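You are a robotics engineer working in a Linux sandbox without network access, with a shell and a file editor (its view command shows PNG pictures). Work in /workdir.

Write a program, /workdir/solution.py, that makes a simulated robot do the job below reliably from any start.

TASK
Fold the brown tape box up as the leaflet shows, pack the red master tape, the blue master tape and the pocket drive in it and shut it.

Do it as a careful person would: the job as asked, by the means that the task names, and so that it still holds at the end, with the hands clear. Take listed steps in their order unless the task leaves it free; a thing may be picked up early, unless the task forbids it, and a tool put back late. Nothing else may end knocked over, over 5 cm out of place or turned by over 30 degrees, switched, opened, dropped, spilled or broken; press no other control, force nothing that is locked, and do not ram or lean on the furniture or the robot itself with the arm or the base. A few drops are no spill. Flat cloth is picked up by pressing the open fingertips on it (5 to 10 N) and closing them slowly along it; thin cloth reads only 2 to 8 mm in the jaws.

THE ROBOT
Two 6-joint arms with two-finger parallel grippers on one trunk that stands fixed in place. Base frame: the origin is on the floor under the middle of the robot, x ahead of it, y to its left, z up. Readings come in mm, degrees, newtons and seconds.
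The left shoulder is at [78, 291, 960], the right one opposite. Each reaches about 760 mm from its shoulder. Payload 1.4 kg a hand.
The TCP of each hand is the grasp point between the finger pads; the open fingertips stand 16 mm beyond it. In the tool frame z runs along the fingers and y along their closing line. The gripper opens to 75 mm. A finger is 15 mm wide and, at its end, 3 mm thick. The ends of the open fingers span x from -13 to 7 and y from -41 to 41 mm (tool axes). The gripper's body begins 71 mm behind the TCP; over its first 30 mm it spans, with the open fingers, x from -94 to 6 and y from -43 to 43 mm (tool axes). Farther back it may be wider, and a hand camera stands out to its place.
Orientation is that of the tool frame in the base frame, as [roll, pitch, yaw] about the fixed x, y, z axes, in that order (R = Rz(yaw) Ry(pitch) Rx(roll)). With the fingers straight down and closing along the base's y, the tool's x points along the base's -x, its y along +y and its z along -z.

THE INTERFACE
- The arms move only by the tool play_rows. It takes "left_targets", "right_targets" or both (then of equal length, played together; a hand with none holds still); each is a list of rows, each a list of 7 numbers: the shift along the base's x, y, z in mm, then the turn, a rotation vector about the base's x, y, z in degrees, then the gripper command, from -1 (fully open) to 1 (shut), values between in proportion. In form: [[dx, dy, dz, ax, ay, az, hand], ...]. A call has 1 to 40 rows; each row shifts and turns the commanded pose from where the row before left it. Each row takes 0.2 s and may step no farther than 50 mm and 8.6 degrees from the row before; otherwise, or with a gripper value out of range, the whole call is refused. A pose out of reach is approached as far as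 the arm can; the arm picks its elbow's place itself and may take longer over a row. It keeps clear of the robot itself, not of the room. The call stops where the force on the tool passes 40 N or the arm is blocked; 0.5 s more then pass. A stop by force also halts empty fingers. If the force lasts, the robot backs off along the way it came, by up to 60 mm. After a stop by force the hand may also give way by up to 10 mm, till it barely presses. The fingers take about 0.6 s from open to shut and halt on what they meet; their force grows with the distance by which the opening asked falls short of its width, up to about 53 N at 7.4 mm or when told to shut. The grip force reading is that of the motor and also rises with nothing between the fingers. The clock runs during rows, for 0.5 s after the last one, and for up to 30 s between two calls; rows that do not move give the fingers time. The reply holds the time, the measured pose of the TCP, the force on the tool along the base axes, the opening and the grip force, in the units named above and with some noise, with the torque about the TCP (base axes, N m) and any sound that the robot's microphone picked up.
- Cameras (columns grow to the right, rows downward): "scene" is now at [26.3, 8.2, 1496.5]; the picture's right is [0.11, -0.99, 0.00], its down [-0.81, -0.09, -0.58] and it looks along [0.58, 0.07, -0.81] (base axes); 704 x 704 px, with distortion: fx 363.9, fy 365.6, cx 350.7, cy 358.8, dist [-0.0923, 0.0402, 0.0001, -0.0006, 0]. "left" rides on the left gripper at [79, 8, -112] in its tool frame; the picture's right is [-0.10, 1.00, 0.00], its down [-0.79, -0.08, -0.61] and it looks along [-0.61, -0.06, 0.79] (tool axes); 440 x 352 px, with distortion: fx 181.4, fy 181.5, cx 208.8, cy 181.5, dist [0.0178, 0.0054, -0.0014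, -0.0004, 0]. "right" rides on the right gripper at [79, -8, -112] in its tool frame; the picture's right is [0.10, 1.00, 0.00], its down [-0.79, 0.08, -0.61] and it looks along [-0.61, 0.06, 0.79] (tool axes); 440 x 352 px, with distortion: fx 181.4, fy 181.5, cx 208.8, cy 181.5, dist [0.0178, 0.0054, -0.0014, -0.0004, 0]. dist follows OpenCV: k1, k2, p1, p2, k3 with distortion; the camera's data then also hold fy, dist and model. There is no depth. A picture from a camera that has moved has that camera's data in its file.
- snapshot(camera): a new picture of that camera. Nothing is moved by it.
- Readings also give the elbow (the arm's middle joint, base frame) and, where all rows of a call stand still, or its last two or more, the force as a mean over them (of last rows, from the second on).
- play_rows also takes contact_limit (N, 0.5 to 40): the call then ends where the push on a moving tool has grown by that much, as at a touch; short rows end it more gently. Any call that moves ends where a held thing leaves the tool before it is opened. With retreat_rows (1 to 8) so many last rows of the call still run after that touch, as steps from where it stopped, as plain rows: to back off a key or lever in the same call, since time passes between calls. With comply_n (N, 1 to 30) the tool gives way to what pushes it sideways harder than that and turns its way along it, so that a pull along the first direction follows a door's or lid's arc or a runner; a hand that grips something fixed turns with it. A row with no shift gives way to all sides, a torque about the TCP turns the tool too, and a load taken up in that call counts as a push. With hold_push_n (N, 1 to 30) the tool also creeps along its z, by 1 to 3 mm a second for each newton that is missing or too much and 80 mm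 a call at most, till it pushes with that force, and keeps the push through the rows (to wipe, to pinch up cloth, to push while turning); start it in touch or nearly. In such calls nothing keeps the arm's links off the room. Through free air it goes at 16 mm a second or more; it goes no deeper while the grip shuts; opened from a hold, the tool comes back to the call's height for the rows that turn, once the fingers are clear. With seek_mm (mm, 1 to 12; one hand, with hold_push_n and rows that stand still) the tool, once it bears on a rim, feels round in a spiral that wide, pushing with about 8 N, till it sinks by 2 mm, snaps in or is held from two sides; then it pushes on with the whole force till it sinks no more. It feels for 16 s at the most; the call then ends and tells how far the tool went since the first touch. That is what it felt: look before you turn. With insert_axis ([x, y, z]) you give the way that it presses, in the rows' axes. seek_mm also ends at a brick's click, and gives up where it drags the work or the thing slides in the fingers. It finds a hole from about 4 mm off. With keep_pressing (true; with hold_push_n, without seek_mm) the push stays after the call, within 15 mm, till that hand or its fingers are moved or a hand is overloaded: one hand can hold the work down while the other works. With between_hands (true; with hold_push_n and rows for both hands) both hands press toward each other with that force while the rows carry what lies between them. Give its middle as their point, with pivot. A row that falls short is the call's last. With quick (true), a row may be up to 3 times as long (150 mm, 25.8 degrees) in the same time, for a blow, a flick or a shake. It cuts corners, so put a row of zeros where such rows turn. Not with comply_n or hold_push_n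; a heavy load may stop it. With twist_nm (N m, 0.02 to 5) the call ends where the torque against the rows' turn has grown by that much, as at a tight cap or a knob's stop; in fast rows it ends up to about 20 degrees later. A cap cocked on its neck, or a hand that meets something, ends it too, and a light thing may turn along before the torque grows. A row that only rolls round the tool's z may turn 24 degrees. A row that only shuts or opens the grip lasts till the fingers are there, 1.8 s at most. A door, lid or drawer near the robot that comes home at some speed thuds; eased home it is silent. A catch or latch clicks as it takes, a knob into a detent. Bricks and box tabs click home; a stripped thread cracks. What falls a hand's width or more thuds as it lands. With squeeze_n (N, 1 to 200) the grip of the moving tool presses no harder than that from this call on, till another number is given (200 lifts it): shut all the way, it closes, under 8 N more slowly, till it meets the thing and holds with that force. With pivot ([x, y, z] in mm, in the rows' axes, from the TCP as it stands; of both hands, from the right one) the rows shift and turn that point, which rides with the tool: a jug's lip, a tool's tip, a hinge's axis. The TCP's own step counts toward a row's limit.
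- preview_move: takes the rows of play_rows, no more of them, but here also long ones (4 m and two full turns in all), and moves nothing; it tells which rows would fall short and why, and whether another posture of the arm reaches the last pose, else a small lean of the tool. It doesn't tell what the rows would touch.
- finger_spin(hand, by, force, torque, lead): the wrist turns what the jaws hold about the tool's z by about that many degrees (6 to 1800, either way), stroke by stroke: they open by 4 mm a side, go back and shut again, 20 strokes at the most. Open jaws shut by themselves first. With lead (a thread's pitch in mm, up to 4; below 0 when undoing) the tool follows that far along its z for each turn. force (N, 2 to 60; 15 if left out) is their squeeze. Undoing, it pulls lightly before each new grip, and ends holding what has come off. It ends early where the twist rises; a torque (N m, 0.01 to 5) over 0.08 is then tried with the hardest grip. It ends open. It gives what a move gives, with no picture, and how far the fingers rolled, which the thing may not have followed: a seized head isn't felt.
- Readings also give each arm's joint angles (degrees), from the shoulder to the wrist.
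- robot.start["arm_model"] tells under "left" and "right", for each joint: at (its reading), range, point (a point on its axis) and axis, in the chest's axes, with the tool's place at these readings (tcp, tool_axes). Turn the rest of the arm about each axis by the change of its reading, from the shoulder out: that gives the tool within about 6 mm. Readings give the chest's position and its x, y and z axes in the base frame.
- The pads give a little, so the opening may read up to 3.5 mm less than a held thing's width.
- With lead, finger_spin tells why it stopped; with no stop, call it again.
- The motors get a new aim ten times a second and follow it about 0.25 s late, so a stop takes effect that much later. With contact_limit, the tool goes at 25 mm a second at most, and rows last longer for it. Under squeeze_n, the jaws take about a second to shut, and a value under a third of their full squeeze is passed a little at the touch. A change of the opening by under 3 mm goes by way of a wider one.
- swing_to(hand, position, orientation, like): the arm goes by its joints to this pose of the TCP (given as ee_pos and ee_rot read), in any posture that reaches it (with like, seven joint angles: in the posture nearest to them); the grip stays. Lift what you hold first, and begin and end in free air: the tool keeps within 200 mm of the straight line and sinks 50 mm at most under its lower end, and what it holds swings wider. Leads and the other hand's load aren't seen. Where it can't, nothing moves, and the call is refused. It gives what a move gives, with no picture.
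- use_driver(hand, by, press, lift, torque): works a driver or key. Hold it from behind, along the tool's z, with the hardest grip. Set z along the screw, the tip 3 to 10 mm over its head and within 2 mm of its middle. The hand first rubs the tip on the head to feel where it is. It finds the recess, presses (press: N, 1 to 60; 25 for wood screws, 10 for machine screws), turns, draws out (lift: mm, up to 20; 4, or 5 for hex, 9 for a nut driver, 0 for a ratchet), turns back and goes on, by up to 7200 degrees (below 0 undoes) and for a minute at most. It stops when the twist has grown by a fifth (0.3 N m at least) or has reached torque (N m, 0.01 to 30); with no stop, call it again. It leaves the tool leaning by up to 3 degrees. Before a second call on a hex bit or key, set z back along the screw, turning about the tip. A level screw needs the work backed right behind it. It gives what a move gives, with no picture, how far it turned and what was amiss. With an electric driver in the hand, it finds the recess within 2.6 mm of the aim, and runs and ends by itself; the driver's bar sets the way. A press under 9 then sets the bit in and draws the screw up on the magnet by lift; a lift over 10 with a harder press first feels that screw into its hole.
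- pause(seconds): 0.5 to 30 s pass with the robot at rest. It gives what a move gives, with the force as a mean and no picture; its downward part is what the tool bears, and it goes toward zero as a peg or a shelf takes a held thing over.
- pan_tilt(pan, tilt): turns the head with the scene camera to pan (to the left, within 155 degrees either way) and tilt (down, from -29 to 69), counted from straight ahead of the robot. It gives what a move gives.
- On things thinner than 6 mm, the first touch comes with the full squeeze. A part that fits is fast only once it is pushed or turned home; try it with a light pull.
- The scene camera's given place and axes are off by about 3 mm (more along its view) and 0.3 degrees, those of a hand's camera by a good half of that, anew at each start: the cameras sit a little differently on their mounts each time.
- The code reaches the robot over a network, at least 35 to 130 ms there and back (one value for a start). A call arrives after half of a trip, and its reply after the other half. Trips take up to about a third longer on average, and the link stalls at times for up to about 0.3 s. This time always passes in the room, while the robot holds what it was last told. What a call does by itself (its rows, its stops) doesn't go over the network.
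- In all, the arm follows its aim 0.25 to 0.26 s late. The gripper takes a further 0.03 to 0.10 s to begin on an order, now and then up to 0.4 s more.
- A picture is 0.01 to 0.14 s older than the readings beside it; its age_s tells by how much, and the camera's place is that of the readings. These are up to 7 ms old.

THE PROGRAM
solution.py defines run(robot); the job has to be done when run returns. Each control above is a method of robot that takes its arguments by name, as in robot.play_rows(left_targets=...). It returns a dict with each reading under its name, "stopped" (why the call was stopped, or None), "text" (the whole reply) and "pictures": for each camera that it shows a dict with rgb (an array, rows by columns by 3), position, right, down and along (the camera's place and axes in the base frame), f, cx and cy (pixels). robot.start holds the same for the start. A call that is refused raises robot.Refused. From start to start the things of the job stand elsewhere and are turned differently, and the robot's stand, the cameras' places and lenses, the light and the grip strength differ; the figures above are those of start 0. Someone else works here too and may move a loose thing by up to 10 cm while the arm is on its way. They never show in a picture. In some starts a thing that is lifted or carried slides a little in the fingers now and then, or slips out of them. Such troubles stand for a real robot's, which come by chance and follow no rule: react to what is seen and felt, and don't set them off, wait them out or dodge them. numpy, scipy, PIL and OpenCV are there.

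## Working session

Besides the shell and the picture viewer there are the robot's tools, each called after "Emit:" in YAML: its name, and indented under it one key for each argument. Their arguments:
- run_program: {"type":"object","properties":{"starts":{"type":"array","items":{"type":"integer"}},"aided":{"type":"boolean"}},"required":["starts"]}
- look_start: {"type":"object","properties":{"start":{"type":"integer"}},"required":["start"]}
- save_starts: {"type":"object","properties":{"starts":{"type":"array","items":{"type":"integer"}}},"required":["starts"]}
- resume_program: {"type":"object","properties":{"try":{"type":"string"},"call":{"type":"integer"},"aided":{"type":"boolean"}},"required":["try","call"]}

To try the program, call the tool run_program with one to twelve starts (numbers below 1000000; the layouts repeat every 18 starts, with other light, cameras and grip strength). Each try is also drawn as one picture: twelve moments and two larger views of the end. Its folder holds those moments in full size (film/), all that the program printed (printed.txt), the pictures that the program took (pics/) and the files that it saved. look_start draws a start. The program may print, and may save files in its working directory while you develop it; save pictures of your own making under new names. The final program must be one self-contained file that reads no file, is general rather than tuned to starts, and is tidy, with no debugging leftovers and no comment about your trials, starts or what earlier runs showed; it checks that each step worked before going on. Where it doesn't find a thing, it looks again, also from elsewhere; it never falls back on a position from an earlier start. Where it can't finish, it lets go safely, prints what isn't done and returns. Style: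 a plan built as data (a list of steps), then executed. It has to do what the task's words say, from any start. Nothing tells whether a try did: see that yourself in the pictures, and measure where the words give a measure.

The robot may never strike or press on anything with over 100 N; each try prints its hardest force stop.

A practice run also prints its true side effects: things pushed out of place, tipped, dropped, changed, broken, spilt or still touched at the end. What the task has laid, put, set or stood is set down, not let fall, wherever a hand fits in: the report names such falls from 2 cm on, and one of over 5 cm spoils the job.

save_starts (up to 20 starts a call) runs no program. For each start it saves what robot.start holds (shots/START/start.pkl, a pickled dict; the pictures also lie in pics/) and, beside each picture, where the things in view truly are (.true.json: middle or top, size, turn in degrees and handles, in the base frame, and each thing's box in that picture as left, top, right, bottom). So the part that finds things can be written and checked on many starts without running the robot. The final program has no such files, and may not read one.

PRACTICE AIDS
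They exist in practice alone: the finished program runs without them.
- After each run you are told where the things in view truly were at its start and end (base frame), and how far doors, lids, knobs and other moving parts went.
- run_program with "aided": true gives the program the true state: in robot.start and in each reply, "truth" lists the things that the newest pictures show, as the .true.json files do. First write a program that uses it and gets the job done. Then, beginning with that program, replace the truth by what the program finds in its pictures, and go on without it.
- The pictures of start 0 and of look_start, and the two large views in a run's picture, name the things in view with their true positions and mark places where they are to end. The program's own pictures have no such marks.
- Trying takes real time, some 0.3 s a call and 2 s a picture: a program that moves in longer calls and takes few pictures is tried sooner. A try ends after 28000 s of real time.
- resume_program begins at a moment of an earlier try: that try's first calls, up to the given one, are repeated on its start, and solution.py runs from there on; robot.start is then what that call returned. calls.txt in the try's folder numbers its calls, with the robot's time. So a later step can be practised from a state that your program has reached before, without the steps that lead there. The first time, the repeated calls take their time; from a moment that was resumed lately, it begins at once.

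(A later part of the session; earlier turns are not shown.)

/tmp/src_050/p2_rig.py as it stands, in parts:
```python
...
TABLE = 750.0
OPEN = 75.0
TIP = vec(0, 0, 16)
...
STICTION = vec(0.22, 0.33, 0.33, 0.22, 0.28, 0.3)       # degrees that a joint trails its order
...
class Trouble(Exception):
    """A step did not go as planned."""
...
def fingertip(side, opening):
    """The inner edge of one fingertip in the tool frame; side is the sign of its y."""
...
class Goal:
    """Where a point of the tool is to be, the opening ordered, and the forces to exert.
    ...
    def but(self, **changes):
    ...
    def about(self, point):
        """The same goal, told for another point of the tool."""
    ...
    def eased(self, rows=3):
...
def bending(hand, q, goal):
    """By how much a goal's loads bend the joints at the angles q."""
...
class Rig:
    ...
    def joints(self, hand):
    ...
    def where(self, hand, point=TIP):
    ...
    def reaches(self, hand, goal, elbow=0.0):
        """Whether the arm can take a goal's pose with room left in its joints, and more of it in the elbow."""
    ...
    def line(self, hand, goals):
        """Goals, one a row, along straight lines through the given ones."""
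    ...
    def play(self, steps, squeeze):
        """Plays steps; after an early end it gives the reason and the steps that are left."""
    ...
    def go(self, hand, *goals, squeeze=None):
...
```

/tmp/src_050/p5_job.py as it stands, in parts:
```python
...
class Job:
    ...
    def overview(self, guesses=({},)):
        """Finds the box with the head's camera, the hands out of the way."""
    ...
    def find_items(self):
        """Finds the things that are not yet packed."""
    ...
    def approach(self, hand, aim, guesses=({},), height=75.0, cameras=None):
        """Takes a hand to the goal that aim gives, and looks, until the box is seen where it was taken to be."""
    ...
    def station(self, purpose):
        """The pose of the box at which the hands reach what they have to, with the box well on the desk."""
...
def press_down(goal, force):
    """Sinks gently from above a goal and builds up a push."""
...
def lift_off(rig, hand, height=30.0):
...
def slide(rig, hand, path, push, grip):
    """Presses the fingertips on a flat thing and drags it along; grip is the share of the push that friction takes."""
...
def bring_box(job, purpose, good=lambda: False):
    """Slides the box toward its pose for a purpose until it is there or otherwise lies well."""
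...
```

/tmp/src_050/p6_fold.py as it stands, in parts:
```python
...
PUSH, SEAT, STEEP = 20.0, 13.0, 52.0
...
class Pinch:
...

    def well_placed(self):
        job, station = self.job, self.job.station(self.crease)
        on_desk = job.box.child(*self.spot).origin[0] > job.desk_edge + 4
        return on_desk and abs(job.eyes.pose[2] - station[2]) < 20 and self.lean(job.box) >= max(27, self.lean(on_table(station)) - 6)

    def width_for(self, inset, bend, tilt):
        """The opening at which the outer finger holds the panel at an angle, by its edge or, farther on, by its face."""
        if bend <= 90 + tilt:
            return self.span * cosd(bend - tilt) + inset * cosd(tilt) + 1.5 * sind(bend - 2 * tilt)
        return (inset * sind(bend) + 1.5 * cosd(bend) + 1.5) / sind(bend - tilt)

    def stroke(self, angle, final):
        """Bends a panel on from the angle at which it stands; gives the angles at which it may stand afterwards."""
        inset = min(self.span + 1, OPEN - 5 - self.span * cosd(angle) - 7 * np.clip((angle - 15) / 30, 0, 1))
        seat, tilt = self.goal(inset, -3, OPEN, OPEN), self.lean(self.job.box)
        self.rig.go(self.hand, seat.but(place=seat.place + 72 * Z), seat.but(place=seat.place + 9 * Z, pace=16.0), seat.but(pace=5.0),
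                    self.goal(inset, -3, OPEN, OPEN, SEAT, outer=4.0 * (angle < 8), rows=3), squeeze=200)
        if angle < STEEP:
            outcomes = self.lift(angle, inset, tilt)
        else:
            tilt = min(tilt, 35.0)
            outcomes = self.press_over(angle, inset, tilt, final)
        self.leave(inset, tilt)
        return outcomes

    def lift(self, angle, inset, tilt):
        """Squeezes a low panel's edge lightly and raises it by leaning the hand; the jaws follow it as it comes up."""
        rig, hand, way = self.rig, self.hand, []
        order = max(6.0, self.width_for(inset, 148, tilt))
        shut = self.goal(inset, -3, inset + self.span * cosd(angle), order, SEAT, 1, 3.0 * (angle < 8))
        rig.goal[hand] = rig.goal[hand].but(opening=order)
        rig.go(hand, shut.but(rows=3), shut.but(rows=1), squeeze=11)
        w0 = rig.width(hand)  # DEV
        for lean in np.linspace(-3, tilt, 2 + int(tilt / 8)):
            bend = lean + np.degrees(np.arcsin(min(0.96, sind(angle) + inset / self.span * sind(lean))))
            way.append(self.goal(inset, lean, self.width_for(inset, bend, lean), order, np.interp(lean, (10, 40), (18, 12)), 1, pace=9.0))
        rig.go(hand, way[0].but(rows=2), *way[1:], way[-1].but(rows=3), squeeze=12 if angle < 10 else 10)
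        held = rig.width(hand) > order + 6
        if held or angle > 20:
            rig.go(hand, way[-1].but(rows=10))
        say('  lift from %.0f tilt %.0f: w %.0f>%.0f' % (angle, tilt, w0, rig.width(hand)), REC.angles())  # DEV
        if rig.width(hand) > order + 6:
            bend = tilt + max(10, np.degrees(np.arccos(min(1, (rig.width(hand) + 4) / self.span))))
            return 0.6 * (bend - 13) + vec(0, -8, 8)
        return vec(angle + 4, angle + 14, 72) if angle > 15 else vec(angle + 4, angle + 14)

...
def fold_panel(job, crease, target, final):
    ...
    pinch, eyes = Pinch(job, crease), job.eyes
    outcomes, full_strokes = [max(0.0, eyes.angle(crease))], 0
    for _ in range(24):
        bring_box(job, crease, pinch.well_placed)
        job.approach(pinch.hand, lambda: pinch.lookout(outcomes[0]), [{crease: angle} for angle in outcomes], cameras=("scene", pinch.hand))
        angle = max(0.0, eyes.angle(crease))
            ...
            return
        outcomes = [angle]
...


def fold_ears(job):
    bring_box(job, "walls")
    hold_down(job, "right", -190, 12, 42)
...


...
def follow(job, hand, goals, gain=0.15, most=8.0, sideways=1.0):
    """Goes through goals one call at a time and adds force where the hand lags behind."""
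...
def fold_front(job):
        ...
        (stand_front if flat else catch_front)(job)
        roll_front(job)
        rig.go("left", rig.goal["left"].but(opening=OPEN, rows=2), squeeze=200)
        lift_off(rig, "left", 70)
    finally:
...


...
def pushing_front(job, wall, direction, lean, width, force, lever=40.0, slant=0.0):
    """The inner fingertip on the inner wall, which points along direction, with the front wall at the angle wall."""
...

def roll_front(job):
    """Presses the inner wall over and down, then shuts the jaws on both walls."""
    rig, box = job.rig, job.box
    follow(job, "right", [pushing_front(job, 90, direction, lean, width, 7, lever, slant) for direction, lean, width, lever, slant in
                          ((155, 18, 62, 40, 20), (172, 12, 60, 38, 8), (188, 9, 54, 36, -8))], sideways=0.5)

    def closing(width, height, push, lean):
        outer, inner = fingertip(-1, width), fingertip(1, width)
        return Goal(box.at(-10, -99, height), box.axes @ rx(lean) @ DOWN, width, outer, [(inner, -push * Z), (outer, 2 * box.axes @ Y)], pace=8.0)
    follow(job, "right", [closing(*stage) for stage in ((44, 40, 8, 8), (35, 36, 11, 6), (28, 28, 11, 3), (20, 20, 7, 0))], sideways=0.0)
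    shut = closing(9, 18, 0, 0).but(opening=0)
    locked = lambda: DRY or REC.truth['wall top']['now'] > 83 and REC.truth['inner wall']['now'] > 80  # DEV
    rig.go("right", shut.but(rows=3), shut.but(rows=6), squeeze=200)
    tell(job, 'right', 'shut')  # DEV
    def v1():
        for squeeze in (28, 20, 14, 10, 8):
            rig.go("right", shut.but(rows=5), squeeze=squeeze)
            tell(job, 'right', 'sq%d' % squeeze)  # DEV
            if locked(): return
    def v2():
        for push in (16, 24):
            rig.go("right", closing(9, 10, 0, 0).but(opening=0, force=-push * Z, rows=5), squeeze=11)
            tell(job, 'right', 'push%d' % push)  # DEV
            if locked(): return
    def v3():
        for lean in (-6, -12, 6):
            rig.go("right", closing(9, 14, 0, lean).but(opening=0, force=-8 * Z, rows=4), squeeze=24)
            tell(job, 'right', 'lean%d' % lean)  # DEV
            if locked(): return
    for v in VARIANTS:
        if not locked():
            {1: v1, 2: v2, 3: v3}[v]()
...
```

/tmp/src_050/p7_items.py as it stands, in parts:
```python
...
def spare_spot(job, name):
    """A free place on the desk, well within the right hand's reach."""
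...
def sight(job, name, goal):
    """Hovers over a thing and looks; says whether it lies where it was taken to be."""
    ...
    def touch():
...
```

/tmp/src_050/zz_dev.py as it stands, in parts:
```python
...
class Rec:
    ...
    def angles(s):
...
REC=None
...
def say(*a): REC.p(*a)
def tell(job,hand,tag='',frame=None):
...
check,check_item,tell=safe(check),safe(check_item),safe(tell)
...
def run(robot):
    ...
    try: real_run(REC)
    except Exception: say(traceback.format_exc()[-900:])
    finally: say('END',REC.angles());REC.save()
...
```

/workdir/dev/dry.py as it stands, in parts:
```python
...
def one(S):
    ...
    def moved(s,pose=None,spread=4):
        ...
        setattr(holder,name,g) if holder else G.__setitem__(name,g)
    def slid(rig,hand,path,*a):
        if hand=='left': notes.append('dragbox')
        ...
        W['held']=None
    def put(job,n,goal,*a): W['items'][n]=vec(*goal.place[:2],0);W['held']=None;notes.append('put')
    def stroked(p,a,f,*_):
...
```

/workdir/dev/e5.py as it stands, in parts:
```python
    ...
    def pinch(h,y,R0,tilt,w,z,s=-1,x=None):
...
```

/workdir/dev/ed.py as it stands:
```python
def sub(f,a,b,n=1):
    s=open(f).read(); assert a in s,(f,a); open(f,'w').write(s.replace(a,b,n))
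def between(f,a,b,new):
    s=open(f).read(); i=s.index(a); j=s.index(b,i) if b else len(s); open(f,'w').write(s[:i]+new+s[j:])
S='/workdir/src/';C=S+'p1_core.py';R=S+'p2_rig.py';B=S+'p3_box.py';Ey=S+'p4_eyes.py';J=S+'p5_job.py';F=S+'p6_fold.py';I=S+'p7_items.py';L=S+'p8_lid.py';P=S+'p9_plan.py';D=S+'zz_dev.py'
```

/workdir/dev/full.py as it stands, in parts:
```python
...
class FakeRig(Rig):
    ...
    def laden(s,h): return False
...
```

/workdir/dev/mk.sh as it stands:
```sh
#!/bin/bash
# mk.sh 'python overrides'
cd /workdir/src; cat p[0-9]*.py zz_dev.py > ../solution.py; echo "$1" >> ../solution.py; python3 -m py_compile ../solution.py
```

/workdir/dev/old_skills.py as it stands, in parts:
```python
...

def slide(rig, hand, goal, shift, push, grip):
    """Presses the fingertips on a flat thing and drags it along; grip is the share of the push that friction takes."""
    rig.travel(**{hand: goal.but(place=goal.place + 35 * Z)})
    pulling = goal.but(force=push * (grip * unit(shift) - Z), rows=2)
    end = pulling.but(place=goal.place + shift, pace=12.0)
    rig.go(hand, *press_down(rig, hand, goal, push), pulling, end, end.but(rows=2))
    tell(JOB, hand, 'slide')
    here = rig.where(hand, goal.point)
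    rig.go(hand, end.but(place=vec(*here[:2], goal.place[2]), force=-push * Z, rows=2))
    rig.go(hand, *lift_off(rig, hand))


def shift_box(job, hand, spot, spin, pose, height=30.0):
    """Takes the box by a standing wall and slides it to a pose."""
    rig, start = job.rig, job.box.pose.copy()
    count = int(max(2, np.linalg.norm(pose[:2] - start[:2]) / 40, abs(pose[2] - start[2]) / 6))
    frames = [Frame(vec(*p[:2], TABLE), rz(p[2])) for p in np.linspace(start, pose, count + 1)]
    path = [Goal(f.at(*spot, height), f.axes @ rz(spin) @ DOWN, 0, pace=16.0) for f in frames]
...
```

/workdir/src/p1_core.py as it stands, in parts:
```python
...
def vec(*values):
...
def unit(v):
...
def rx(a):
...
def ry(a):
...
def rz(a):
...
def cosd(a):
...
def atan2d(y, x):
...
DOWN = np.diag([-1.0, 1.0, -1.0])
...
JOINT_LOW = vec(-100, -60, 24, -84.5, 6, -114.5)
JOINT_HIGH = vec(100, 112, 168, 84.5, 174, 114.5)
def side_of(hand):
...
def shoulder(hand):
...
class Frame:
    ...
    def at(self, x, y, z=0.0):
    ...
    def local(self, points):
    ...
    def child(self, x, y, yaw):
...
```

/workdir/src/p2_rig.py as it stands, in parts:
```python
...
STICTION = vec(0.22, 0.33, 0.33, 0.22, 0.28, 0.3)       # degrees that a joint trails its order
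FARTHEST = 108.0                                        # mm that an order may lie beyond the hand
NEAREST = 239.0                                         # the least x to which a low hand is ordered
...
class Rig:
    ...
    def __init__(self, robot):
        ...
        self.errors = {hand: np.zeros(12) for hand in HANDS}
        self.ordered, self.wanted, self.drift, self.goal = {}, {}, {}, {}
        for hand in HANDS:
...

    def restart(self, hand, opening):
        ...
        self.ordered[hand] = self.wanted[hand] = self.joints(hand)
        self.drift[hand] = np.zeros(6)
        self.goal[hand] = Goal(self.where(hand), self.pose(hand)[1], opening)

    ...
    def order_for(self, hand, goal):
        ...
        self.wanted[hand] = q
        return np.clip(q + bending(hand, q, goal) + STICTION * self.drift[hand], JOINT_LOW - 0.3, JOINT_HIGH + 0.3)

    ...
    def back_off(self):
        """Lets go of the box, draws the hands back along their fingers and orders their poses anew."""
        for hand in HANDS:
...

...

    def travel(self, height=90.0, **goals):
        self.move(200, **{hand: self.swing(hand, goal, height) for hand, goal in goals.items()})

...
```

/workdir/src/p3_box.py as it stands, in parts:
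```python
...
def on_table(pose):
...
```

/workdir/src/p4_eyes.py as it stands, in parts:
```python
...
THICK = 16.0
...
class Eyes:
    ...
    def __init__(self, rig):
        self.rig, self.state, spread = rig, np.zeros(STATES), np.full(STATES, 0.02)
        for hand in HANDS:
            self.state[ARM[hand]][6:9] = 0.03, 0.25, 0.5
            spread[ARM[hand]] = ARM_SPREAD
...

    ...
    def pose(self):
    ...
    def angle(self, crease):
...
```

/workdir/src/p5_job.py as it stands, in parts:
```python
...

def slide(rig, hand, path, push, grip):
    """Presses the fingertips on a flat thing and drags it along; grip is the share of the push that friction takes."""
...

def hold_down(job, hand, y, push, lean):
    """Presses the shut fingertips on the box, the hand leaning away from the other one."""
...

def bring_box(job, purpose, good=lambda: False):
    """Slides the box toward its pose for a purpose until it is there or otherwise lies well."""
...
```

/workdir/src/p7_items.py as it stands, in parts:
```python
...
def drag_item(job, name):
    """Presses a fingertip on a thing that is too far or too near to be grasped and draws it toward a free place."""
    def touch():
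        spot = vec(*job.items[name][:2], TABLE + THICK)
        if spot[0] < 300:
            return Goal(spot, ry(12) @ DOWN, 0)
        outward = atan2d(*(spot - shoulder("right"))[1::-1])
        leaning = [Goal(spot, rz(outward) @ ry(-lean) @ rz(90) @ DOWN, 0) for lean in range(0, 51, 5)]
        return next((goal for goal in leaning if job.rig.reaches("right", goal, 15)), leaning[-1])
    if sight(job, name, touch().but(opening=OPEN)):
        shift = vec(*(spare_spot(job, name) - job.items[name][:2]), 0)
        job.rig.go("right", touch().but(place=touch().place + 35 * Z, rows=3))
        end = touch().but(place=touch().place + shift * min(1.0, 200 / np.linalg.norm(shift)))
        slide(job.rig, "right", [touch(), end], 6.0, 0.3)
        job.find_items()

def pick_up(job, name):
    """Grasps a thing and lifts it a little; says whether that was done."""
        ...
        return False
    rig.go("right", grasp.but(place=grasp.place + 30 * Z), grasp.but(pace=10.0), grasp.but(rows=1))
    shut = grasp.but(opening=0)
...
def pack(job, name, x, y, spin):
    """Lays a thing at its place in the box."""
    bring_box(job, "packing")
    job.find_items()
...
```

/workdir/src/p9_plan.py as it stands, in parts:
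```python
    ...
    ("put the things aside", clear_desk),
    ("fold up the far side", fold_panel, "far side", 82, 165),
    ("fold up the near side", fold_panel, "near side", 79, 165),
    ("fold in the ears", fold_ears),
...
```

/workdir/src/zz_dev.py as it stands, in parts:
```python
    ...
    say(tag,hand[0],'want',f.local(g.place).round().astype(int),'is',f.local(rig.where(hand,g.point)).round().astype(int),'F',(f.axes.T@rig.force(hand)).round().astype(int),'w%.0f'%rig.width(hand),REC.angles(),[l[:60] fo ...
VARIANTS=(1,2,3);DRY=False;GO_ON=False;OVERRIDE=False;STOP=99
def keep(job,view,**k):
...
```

```bash
cd /workdir; python3 - <<'EOF'
exec(open('dev/ed.py').read())
# rig
sub(R,'FARTHEST = 108.0 ','FARTHEST = 96.0  ')
sub(R,'self.ordered, self.wanted, self.drift, self.goal = {}, {}, {}, {}','self.ordered, self.wanted, self.drift, self.offset, self.goal = {}, {}, {}, {}, {}')
sub(R,'        self.drift[hand] = np.zeros(6)\n','        self.drift[hand], self.offset[hand] = np.zeros((2, 6))\n')
sub(R,'        return np.clip(q + bending(hand, q, goal) + STICTION * self.drift[hand], JOINT_LOW - 0.3, JOINT_HIGH + 0.3)',
'''        order = q + bending(hand, q, goal) + STICTION * self.drift[hand] + self.offset[hand]
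        return np.clip(order, JOINT_LOW - 0.3, JOINT_HIGH + 0.3)''')
between(R,'''        """Lets go of the box, draws''','''        for hand in HANDS:
            q = np.clip(self.joints(hand)''','''        """Lets go of the box, about the lower fingertip, draws the hands back and orders their poses anew."""
        for hand in HANDS:
            if self.where(hand)[2] < TABLE + 62:
                axes, width, wide = self.pose(hand)[1], self.width(hand), self.width(hand) > 11
                lower, opening = -np.sign(axes[2, 1]), OPEN if wide else 26
                here = Goal(self.where(hand, fingertip(lower, width)), axes, 0 if self.laden(hand) else width, fingertip(lower, width))
                loose = here if self.laden(hand) else here.but(opening=opening, point=fingertip(lower, opening))
                back = loose.but(place=here.place + 66 * (Z if wide else unit(Z - 2 * axes[:, 2])), pace=14.0)
                self.goal[hand] = here
                self.play({hand: self.line(hand, [loose.but(rows=5), back, back.but(rows=2)])}, 200)
''')
sub(R,'''    def travel(self, height=90.0, **goals):
''','''    def aim(self, hand, *goals, squeeze=None):
        """Goes through goals in free air, then adds to the coming orders what the joints trail by."""
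        self.go(hand, *goals, squeeze=squeeze)
        say('  aim', hand[0], (self.goal[hand].place - self.where(hand, self.goal[hand].point)).round()) if AIMS else 0  # DEV
        self.offset[hand] = np.clip(self.offset[hand] + self.wanted[hand] - self.joints(hand), -1.2, 1.2)

    def travel(self, height=90.0, **goals):
        self.offset.update({hand: np.zeros(6) for hand in goals})
''')
sub(D,'VARIANTS=(1,2,3);','AIMS=False;')
# sliding
between(J,'def slide(','def hold_down','''def slide(rig, hand, goal, shift, push, grip):
    """Presses the fingertips on a flat thing and drags it along; grip is the share of the push that friction takes."""
    pulling = goal.but(force=push * (grip * unit(shift) - Z), rows=2)
    end = pulling.but(place=goal.place + shift, pace=12.0)
    rig.go(hand, *press_down(goal, push), pulling, end, end.but(rows=2))
    rig.go(hand, end.but(place=vec(*rig.where(hand)[:2], goal.place[2]), force=-push * Z, rows=2))
    lift_off(rig, hand)


def fingertips_on(rig, hand, spot, elbow):
    """The shut fingertips on a spot, the hand leaning as far as it has to in order to reach it."""
    outward = atan2d(*(spot - shoulder(hand))[1::-1])
    leaning = [Goal(spot, rz(outward) @ ry(-lean) @ rz(-90 * side_of(hand)) @ DOWN, 0) for lean in range(0, 51, 5)]
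    return next((goal for goal in leaning if rig.reaches(hand, goal, elbow)), leaning[-1])


''')
between(J,'def bring_box',None,'''def bring_box(job, pose, good=lambda: False):
    """Slides the box toward a pose until it is there or otherwise lies well."""
    for _ in range(7):
        if good() or np.all(np.abs(job.eyes.pose - pose) < (9, 14, 3.5)):
            return
        if not shift_box(job, pose):
            drag_box(job, pose)
        job.overview()
        say('  moved', REC.angles())  # DEV
    raise Trouble("the box would not slide into place")


def shift_box(job, pose):
    """Takes the box by a standing wall and slides it to a pose; says whether there was a wall within reach."""
    rig, eyes = job.rig, job.eyes

    def way(grip):
        _, x, y, spin = grip
        start = eyes.pose
        count = int(max(2, np.linalg.norm(pose[:2] - start[:2]) / 40, abs(pose[2] - start[2]) / 6))
        return [Goal(frame.at(x, y, 30), frame.axes @ rz(spin) @ DOWN, 0, pace=16.0)
                for frame in map(on_table, np.linspace(start, pose, count + 1))]
    grips = [(hand, 0, -94, 0) for hand in HANDS[::-1] if eyes.angle("inner wall") > 75]
    grips += [(hand, side * 92, y, spin) for side, name in ((1, "far side"), (-1, "near side")) if eyes.angle(name) > 70
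              for hand in HANDS for y in (30, 0, 55, -40) for spin in (-90, 90)]
    grip = next((grip for grip in grips if all(rig.reaches(grip[0], goal, 8) and goal.place[0] > 255 for goal in way(grip))), None)
    if grip is None:
        return False
    hand, over = grip[0], lambda goal: goal.but(place=goal.place + 45 * Z, opening=40)
    job.approach(hand, lambda: over(way(grip)[0]))
    path = way(grip)
    rig.go(hand, over(path[0]), path[0].but(opening=40), path[0], path[0].but(rows=3), *path[1:], path[-1].but(rows=2))
    rig.go(hand, path[-1].but(opening=40, rows=2), over(path[-1]))
    eyes.moved(pose, 8.0)
    return True


def drag_box(job, pose):
    """Presses on the base and drags the box some way toward a pose."""
    goal = lambda height: fingertips_on(job.rig, "left", job.box.at(0, 55, height), 25)
    job.approach("left", lambda: goal(70))
    shift = on_table(pose).at(0, 55) - job.box.at(0, 55)
    slide(job.rig, "left", goal(1), shift * min(1.0, 130 / np.linalg.norm(shift)), 7.0, 0.55)
    job.eyes.moved(spread=30.0)
''')
# items
between(I,'    def touch():','def pick_up','''    def touch():
        spot = vec(*job.items[name][:2], TABLE + THICK)
        return Goal(spot, ry(12) @ DOWN, 0) if spot[0] < 300 else fingertips_on(job.rig, "right", spot, 15)
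    if sight(job, name, touch().but(opening=OPEN)):
        shift = vec(*(spare_spot(job, name) - job.items[name][:2]), 0)
        job.rig.go("right", touch().but(place=touch().place + 35 * Z, rows=3))
        slide(job.rig, "right", touch(), shift * min(1.0, 200 / np.linalg.norm(shift)), 8.0, 0.6)
        job.find_items()
        say('  dragged', name, job.items[name].round())  # DEV


''')
sub(I,'bring_box(job, "packing")','bring_box(job, job.station("packing"))')
sub(L,'bring_box(job, "packing")','bring_box(job, job.station("packing"))')
sub(I,'''    rig.go("right", grasp.but(place=grasp.place + 30 * Z), grasp.but(pace=10.0), grasp.but(rows=1))''',
'''    rig.aim("right", grasp.but(place=grasp.place + 36 * Z), grasp.but(place=grasp.place + 20 * Z, pace=8.0))
    rig.go("right", grasp.but(pace=8.0), grasp.but(rows=1))''')
# pinch
sub(F,'bring_box(job, "walls")','bring_box(job, job.station("walls"))',2)
between(F,'    def well_placed','    def width_for','''    def station(self):
        """The pose of the box for this panel, far enough from the robot's body to leave some room for slipping."""
        poses = [self.job.station(self.crease) + shift * X for shift in range(0, 61, 4)]
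        return next((pose for pose in poses if self.lean(on_table(pose - 14 * X))), poses[0])

    def well_placed(self, station):
        box = self.job.box
        on_desk = box.child(*self.spot).origin[0] > self.job.desk_edge + 4
        return on_desk and self.lean(box) >= max(27, self.lean(on_table(station)) - 6)

''')
sub(F,'''    outcomes, full_strokes = [max(0.0, eyes.angle(crease))], 0
''','''    station, outcomes, full_strokes = pinch.station(), [max(0.0, eyes.angle(crease))], 0
''')
sub(F,'bring_box(job, crease, pinch.well_placed)','bring_box(job, station, lambda: pinch.well_placed(station))')
between(F,'        inset = min(self.span + 1','        if angle < STEEP:','''        inset = min(22 + angle / 2, self.span + 1, OPEN - 6 - self.span * cosd(angle) - 6 * np.clip((angle - 15) / 30, 0, 1))
        seat, tilt = self.goal(inset, -3, OPEN, OPEN), self.lean(self.job.box)
        self.rig.aim(self.hand, seat.but(place=seat.place + 72 * Z), seat.but(place=seat.place + 28 * Z, pace=16.0),
                     seat.but(place=seat.place + 14 * Z, pace=7.0), squeeze=200)
        self.rig.go(self.hand, seat.but(pace=5.0), self.goal(inset, -3, OPEN, OPEN, SEAT, outer=4.0 * (angle < 8), rows=3))
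        self.seated = (self.job.box.child(*self.spot).local(self.rig.where(self.hand, seat.point)) + inset * X).round().astype(int)  # DEV
''')
sub(F,"say('  lift from %.0f tilt %.0f: w %.0f>%.0f' % (angle, tilt, w0, rig.width(hand)), REC.angles())","say('  lift from %.0f tilt %.0f: w %.0f>%.0f' % (angle, tilt, w0, rig.width(hand)), self.seated, REC.angles())")
# front
between(F,'def roll_front',None,'''def roll_front(job):
    """Presses the inner wall over and down, then shuts the jaws on both walls and rocks them until the tabs drop into their slots."""
    rig, box = job.rig, job.box
    follow(job, "right", [pushing_front(job, 90, direction, lean, width, 7, lever, slant) for direction, lean, width, lever, slant in
                          ((155, 18, 62, 40, 20), (172, 12, 60, 38, 8), (188, 9, 54, 36, -8))], sideways=0.5)

    def closing(width, height, push, lean):
        outer, inner = fingertip(-1, width), fingertip(1, width)
        return Goal(box.at(-10, -99, height), box.axes @ rx(lean) @ DOWN, width, outer, [(inner, -push * Z), (outer, 2 * box.axes @ Y)], pace=8.0)
    follow(job, "right", [closing(*stage) for stage in ((44, 38, 8, 8), (35, 24, 8, 5), (28, 14, 5, 2), (20, 10, 3, 0))], sideways=0.0)
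    shut, clicks = closing(9, 10, 0, 0).but(opening=0), rig.clicks
    for _ in range(4):
        rig.go("right", shut.but(rows=3), shut.but(rows=5), squeeze=200)
        tell(job, 'right', 'shut')  # DEV
        if rig.clicks > clicks:
            break
        for lean in (-6, -12, 6):
            rig.go("right", closing(9, 10, 0, lean).but(opening=0, force=-8 * Z, rows=4), squeeze=24)
    rig.go("right", shut.but(rows=3), squeeze=10)
    loose = shut.eased().about(TIP).but(opening=26)
    rig.go("right", loose, loose.but(place=loose.place + 70 * Z, pace=25.0, rows=1), squeeze=200)
    tell(job, 'right', 'off')  # DEV


def press_front(job):
    """Presses the inner wall home with the flank of the shut fingers."""
    goal = lambda height: Goal(job.box.at(-10, -81, height), job.box.axes @ rx(48) @ DOWN, 0)
    job.rig.go("right", goal(80), goal(58).but(pace=10.0), goal(48).but(pace=5.0), goal(48).but(force=job.box.axes @ vec(0, -4, -24), rows=5))
    tell(job, 'right', 'top')  # DEV
    lift_off(job.rig, "right", 35)
''')
sub(F,'''        roll_front(job)
''','''        roll_front(job)
        press_front(job)
''')
sub(P,'"far side", 82, 165','"far side", 82, 154');sub(P,'"near side", 79, 165','"near side", 79, 154')
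EOF
dev/mk.sh 'OVERRIDE=2;ATTEMPTS=2'; time python3 dev/dry.py 2>&1 | cut -c1-260
```

```text
0  33. {}
1  32. {}
2  56. put {}
3  312 put put dragbox dragbox dragbox dragbox dragbox dragbox dragbox dragbox dragbox dragbox dragbox dragbox dragbox dragbox {} TROUBLE the box would not slide into place 
4  276 dragbox dragbox dragbox dragbox dragbox dragbox dragbox dragbox dragbox dragbox dragbox dragbox dragbox dragbox {} TROUBLE the box would not slide into place 
5  49. put {}
6  52. put {}
7  50. put {}
8  30. {}
9  30. {}
10  33. {}
11  51. put {}
12  784 fS:53 nS:45 fW:53 nW:45 fl:53 put put put {'rows_for:r': [3, 0], 'rows_for:l': [3, 0]}
13  33. {}
14  803 put fS:53 nS:45 fW:53 nW:45 fl:53 put put put {'rows_for:r': [3, 0], 'rows_for:l': [3, 0]}
15  51. put {}
16  805 put put fS:53 nS:39 fW:53 nW:45 fl:53 put put put {'rows_for:r': [3, 0], 'rows_for:l': [3, 0]}
17  32. {}
real	0m29.063s
user	0m28.973s
sys	0m0.076s
```

```bash
cd /workdir; python3 - <<'EOF'
exec(open('dev/ed.py').read())
between('dev/dry.py',"    def slid(","    def put(","""    def slid(rig,hand,goal,shift,*a):
        if hand=='left': notes.append('dragbox');W['pose'][:2]+=shift[:2]
        else: W['items'][W['held']][:2]+=shift[:2];notes.append('drag')
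        W['held']=None
""")
EOF
python3 dev/dry.py 0 | cut -c1-300; tail -12 /tmp/dry/log.txt | cut -c1-200
```

```text
0  867 drag drag drag dragbox fS:53 nS:45 fW:53 nW:43 fl:53 put put put {'rows_for:l': [3, 0]}
#316 down l want [-10 -36 133] is [-11 -39 129] F [-2  0  0] w0  ['']
#317 down l want [-10 -48 109] is [-11 -50 104] F [-2  0  0] w0  ['']
#318 down l want [-10 -54  91] is [-11 -55  85] F [-2  0  0] w0  ['']
#319 down l want [-10 -56  81] is [-11 -57  74] F [-2  0  0] w0  ['']
#320 down l want [-10 -58  70] is [-11 -58  64] F [-2  0  0] w0  ['']
#321 down l want [-10 -59  56] is [-12 -58  50] F [-2  0  0] w0  ['']
#322 press l want [-10 -59  56] is [-13 -53  35] F [-2  0  0] w0  ['']
#323 press l want [-10 -59  56] is [-17 -45  15] F [-2  0  0] w0  ['']
#324 press l want [-10 -59  56] is [-22 -35 -12] F [-2  0  0] w0  ['']
#325 off l want [-10 -59 116] is [-10 -60 120] F [-2  0  0] w0  ['']
#326 END 
#326 wall 0 sim 867.9999999999998
```

```bash
cd /workdir; sed -i "s/traceback.format_exc()\[-900:\]/'Traceback '+traceback.format_exc()[-900:]/" src/zz_dev.py; dev/mk.sh 'OVERRIDE=2;ATTEMPTS=2'; time python3 dev/dry.py 2>&1 | cut -c1-220
```

```text
0  867 drag drag drag dragbox fS:53 nS:45 fW:53 nW:43 fl:53 put put put {'rows_for:l': [3, 0]}
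1  838 drag drag drag fS:53 nS:45 fW:53 nW:45 fl:53 put put put {'rows_for:r': [3, 0], 'rows_for:l': [3, 0]}
2  813 put drag fS:53 nS:41 fW:53 nW:45 fl:53 put put put {'rows_for:r': [3, 0], 'rows_for:l': [3, 0]}
3  836 put put dragbox fS:53 nS:45 fW:53 nW:43 fl:53 put put put {'rows_for:l': [3, 0]}
4  789 dragbox fS:53 nS:43 fW:53 nW:45 fl:53 put put put {'rows_for:r': [3, 0], 'rows_for:l': [3, 0]}
5  860 put drag drag dragbox fS:53 nS:45 fW:53 nW:43 fl:53 put put put {'rows_for:l': [3, 0]}
6  862 put drag drag dragbox fS:53 nS:35 fW:53 nW:35 fl:53 put put put {'rows_for:r': [4, 0], 'rows_for:l': [5, 0]}
7  827 put drag dragbox fS:53 nS:43 fW:53 nW:43 fl:53 put put put {'rows_for:l': [3, 0]}
8  843 drag put drag fS:53 nS:45 fW:53 nW:45 fl:53 put put put {'rows_for:r': [3, 0], 'rows_for:l': [3, 0]}
9  808 drag put fS:53 nS:45 fW:53 nW:45 fl:53 put put put {'rows_for:r': [4, 0], 'rows_for:l': [3, 0]}
10  814 drag dragbox fS:53 nS:43 fW:53 nW:43 fl:53 put put put {'rows_for:l': [3, 0]}
11  815 put drag fS:53 nS:45 fW:53 nW:45 fl:53 put put put {'rows_for:r': [3, 0], 'rows_for:l': [3, 0]}
12  784 fS:53 nS:45 fW:53 nW:45 fl:53 put put put {'rows_for:r': [3, 0], 'rows_for:l': [3, 0]}
13  830 drag dragbox dragbox fS:53 nS:45 fW:53 nW:43 fl:53 put put put {'rows_for:l': [3, 0]}
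14  803 put fS:53 nS:45 fW:53 nW:45 fl:53 put put put {'rows_for:r': [3, 0], 'rows_for:l': [3, 0]}
15  826 put drag dragbox fS:53 nS:45 fW:53 nW:43 fl:53 put put put {'rows_for:l': [3, 0]}
16  805 put put fS:53 nS:39 fW:53 nW:45 fl:53 put put put {'rows_for:r': [3, 0], 'rows_for:l': [3, 0]}
17  841 drag drag dragbox fS:53 nS:35 fW:53 nW:35 fl:53 put put put {'rows_for:r': [4, 0], 'rows_for:l': [5, 0]}
real	2m2.732s
user	2m2.833s
sys	0m0.072s
```

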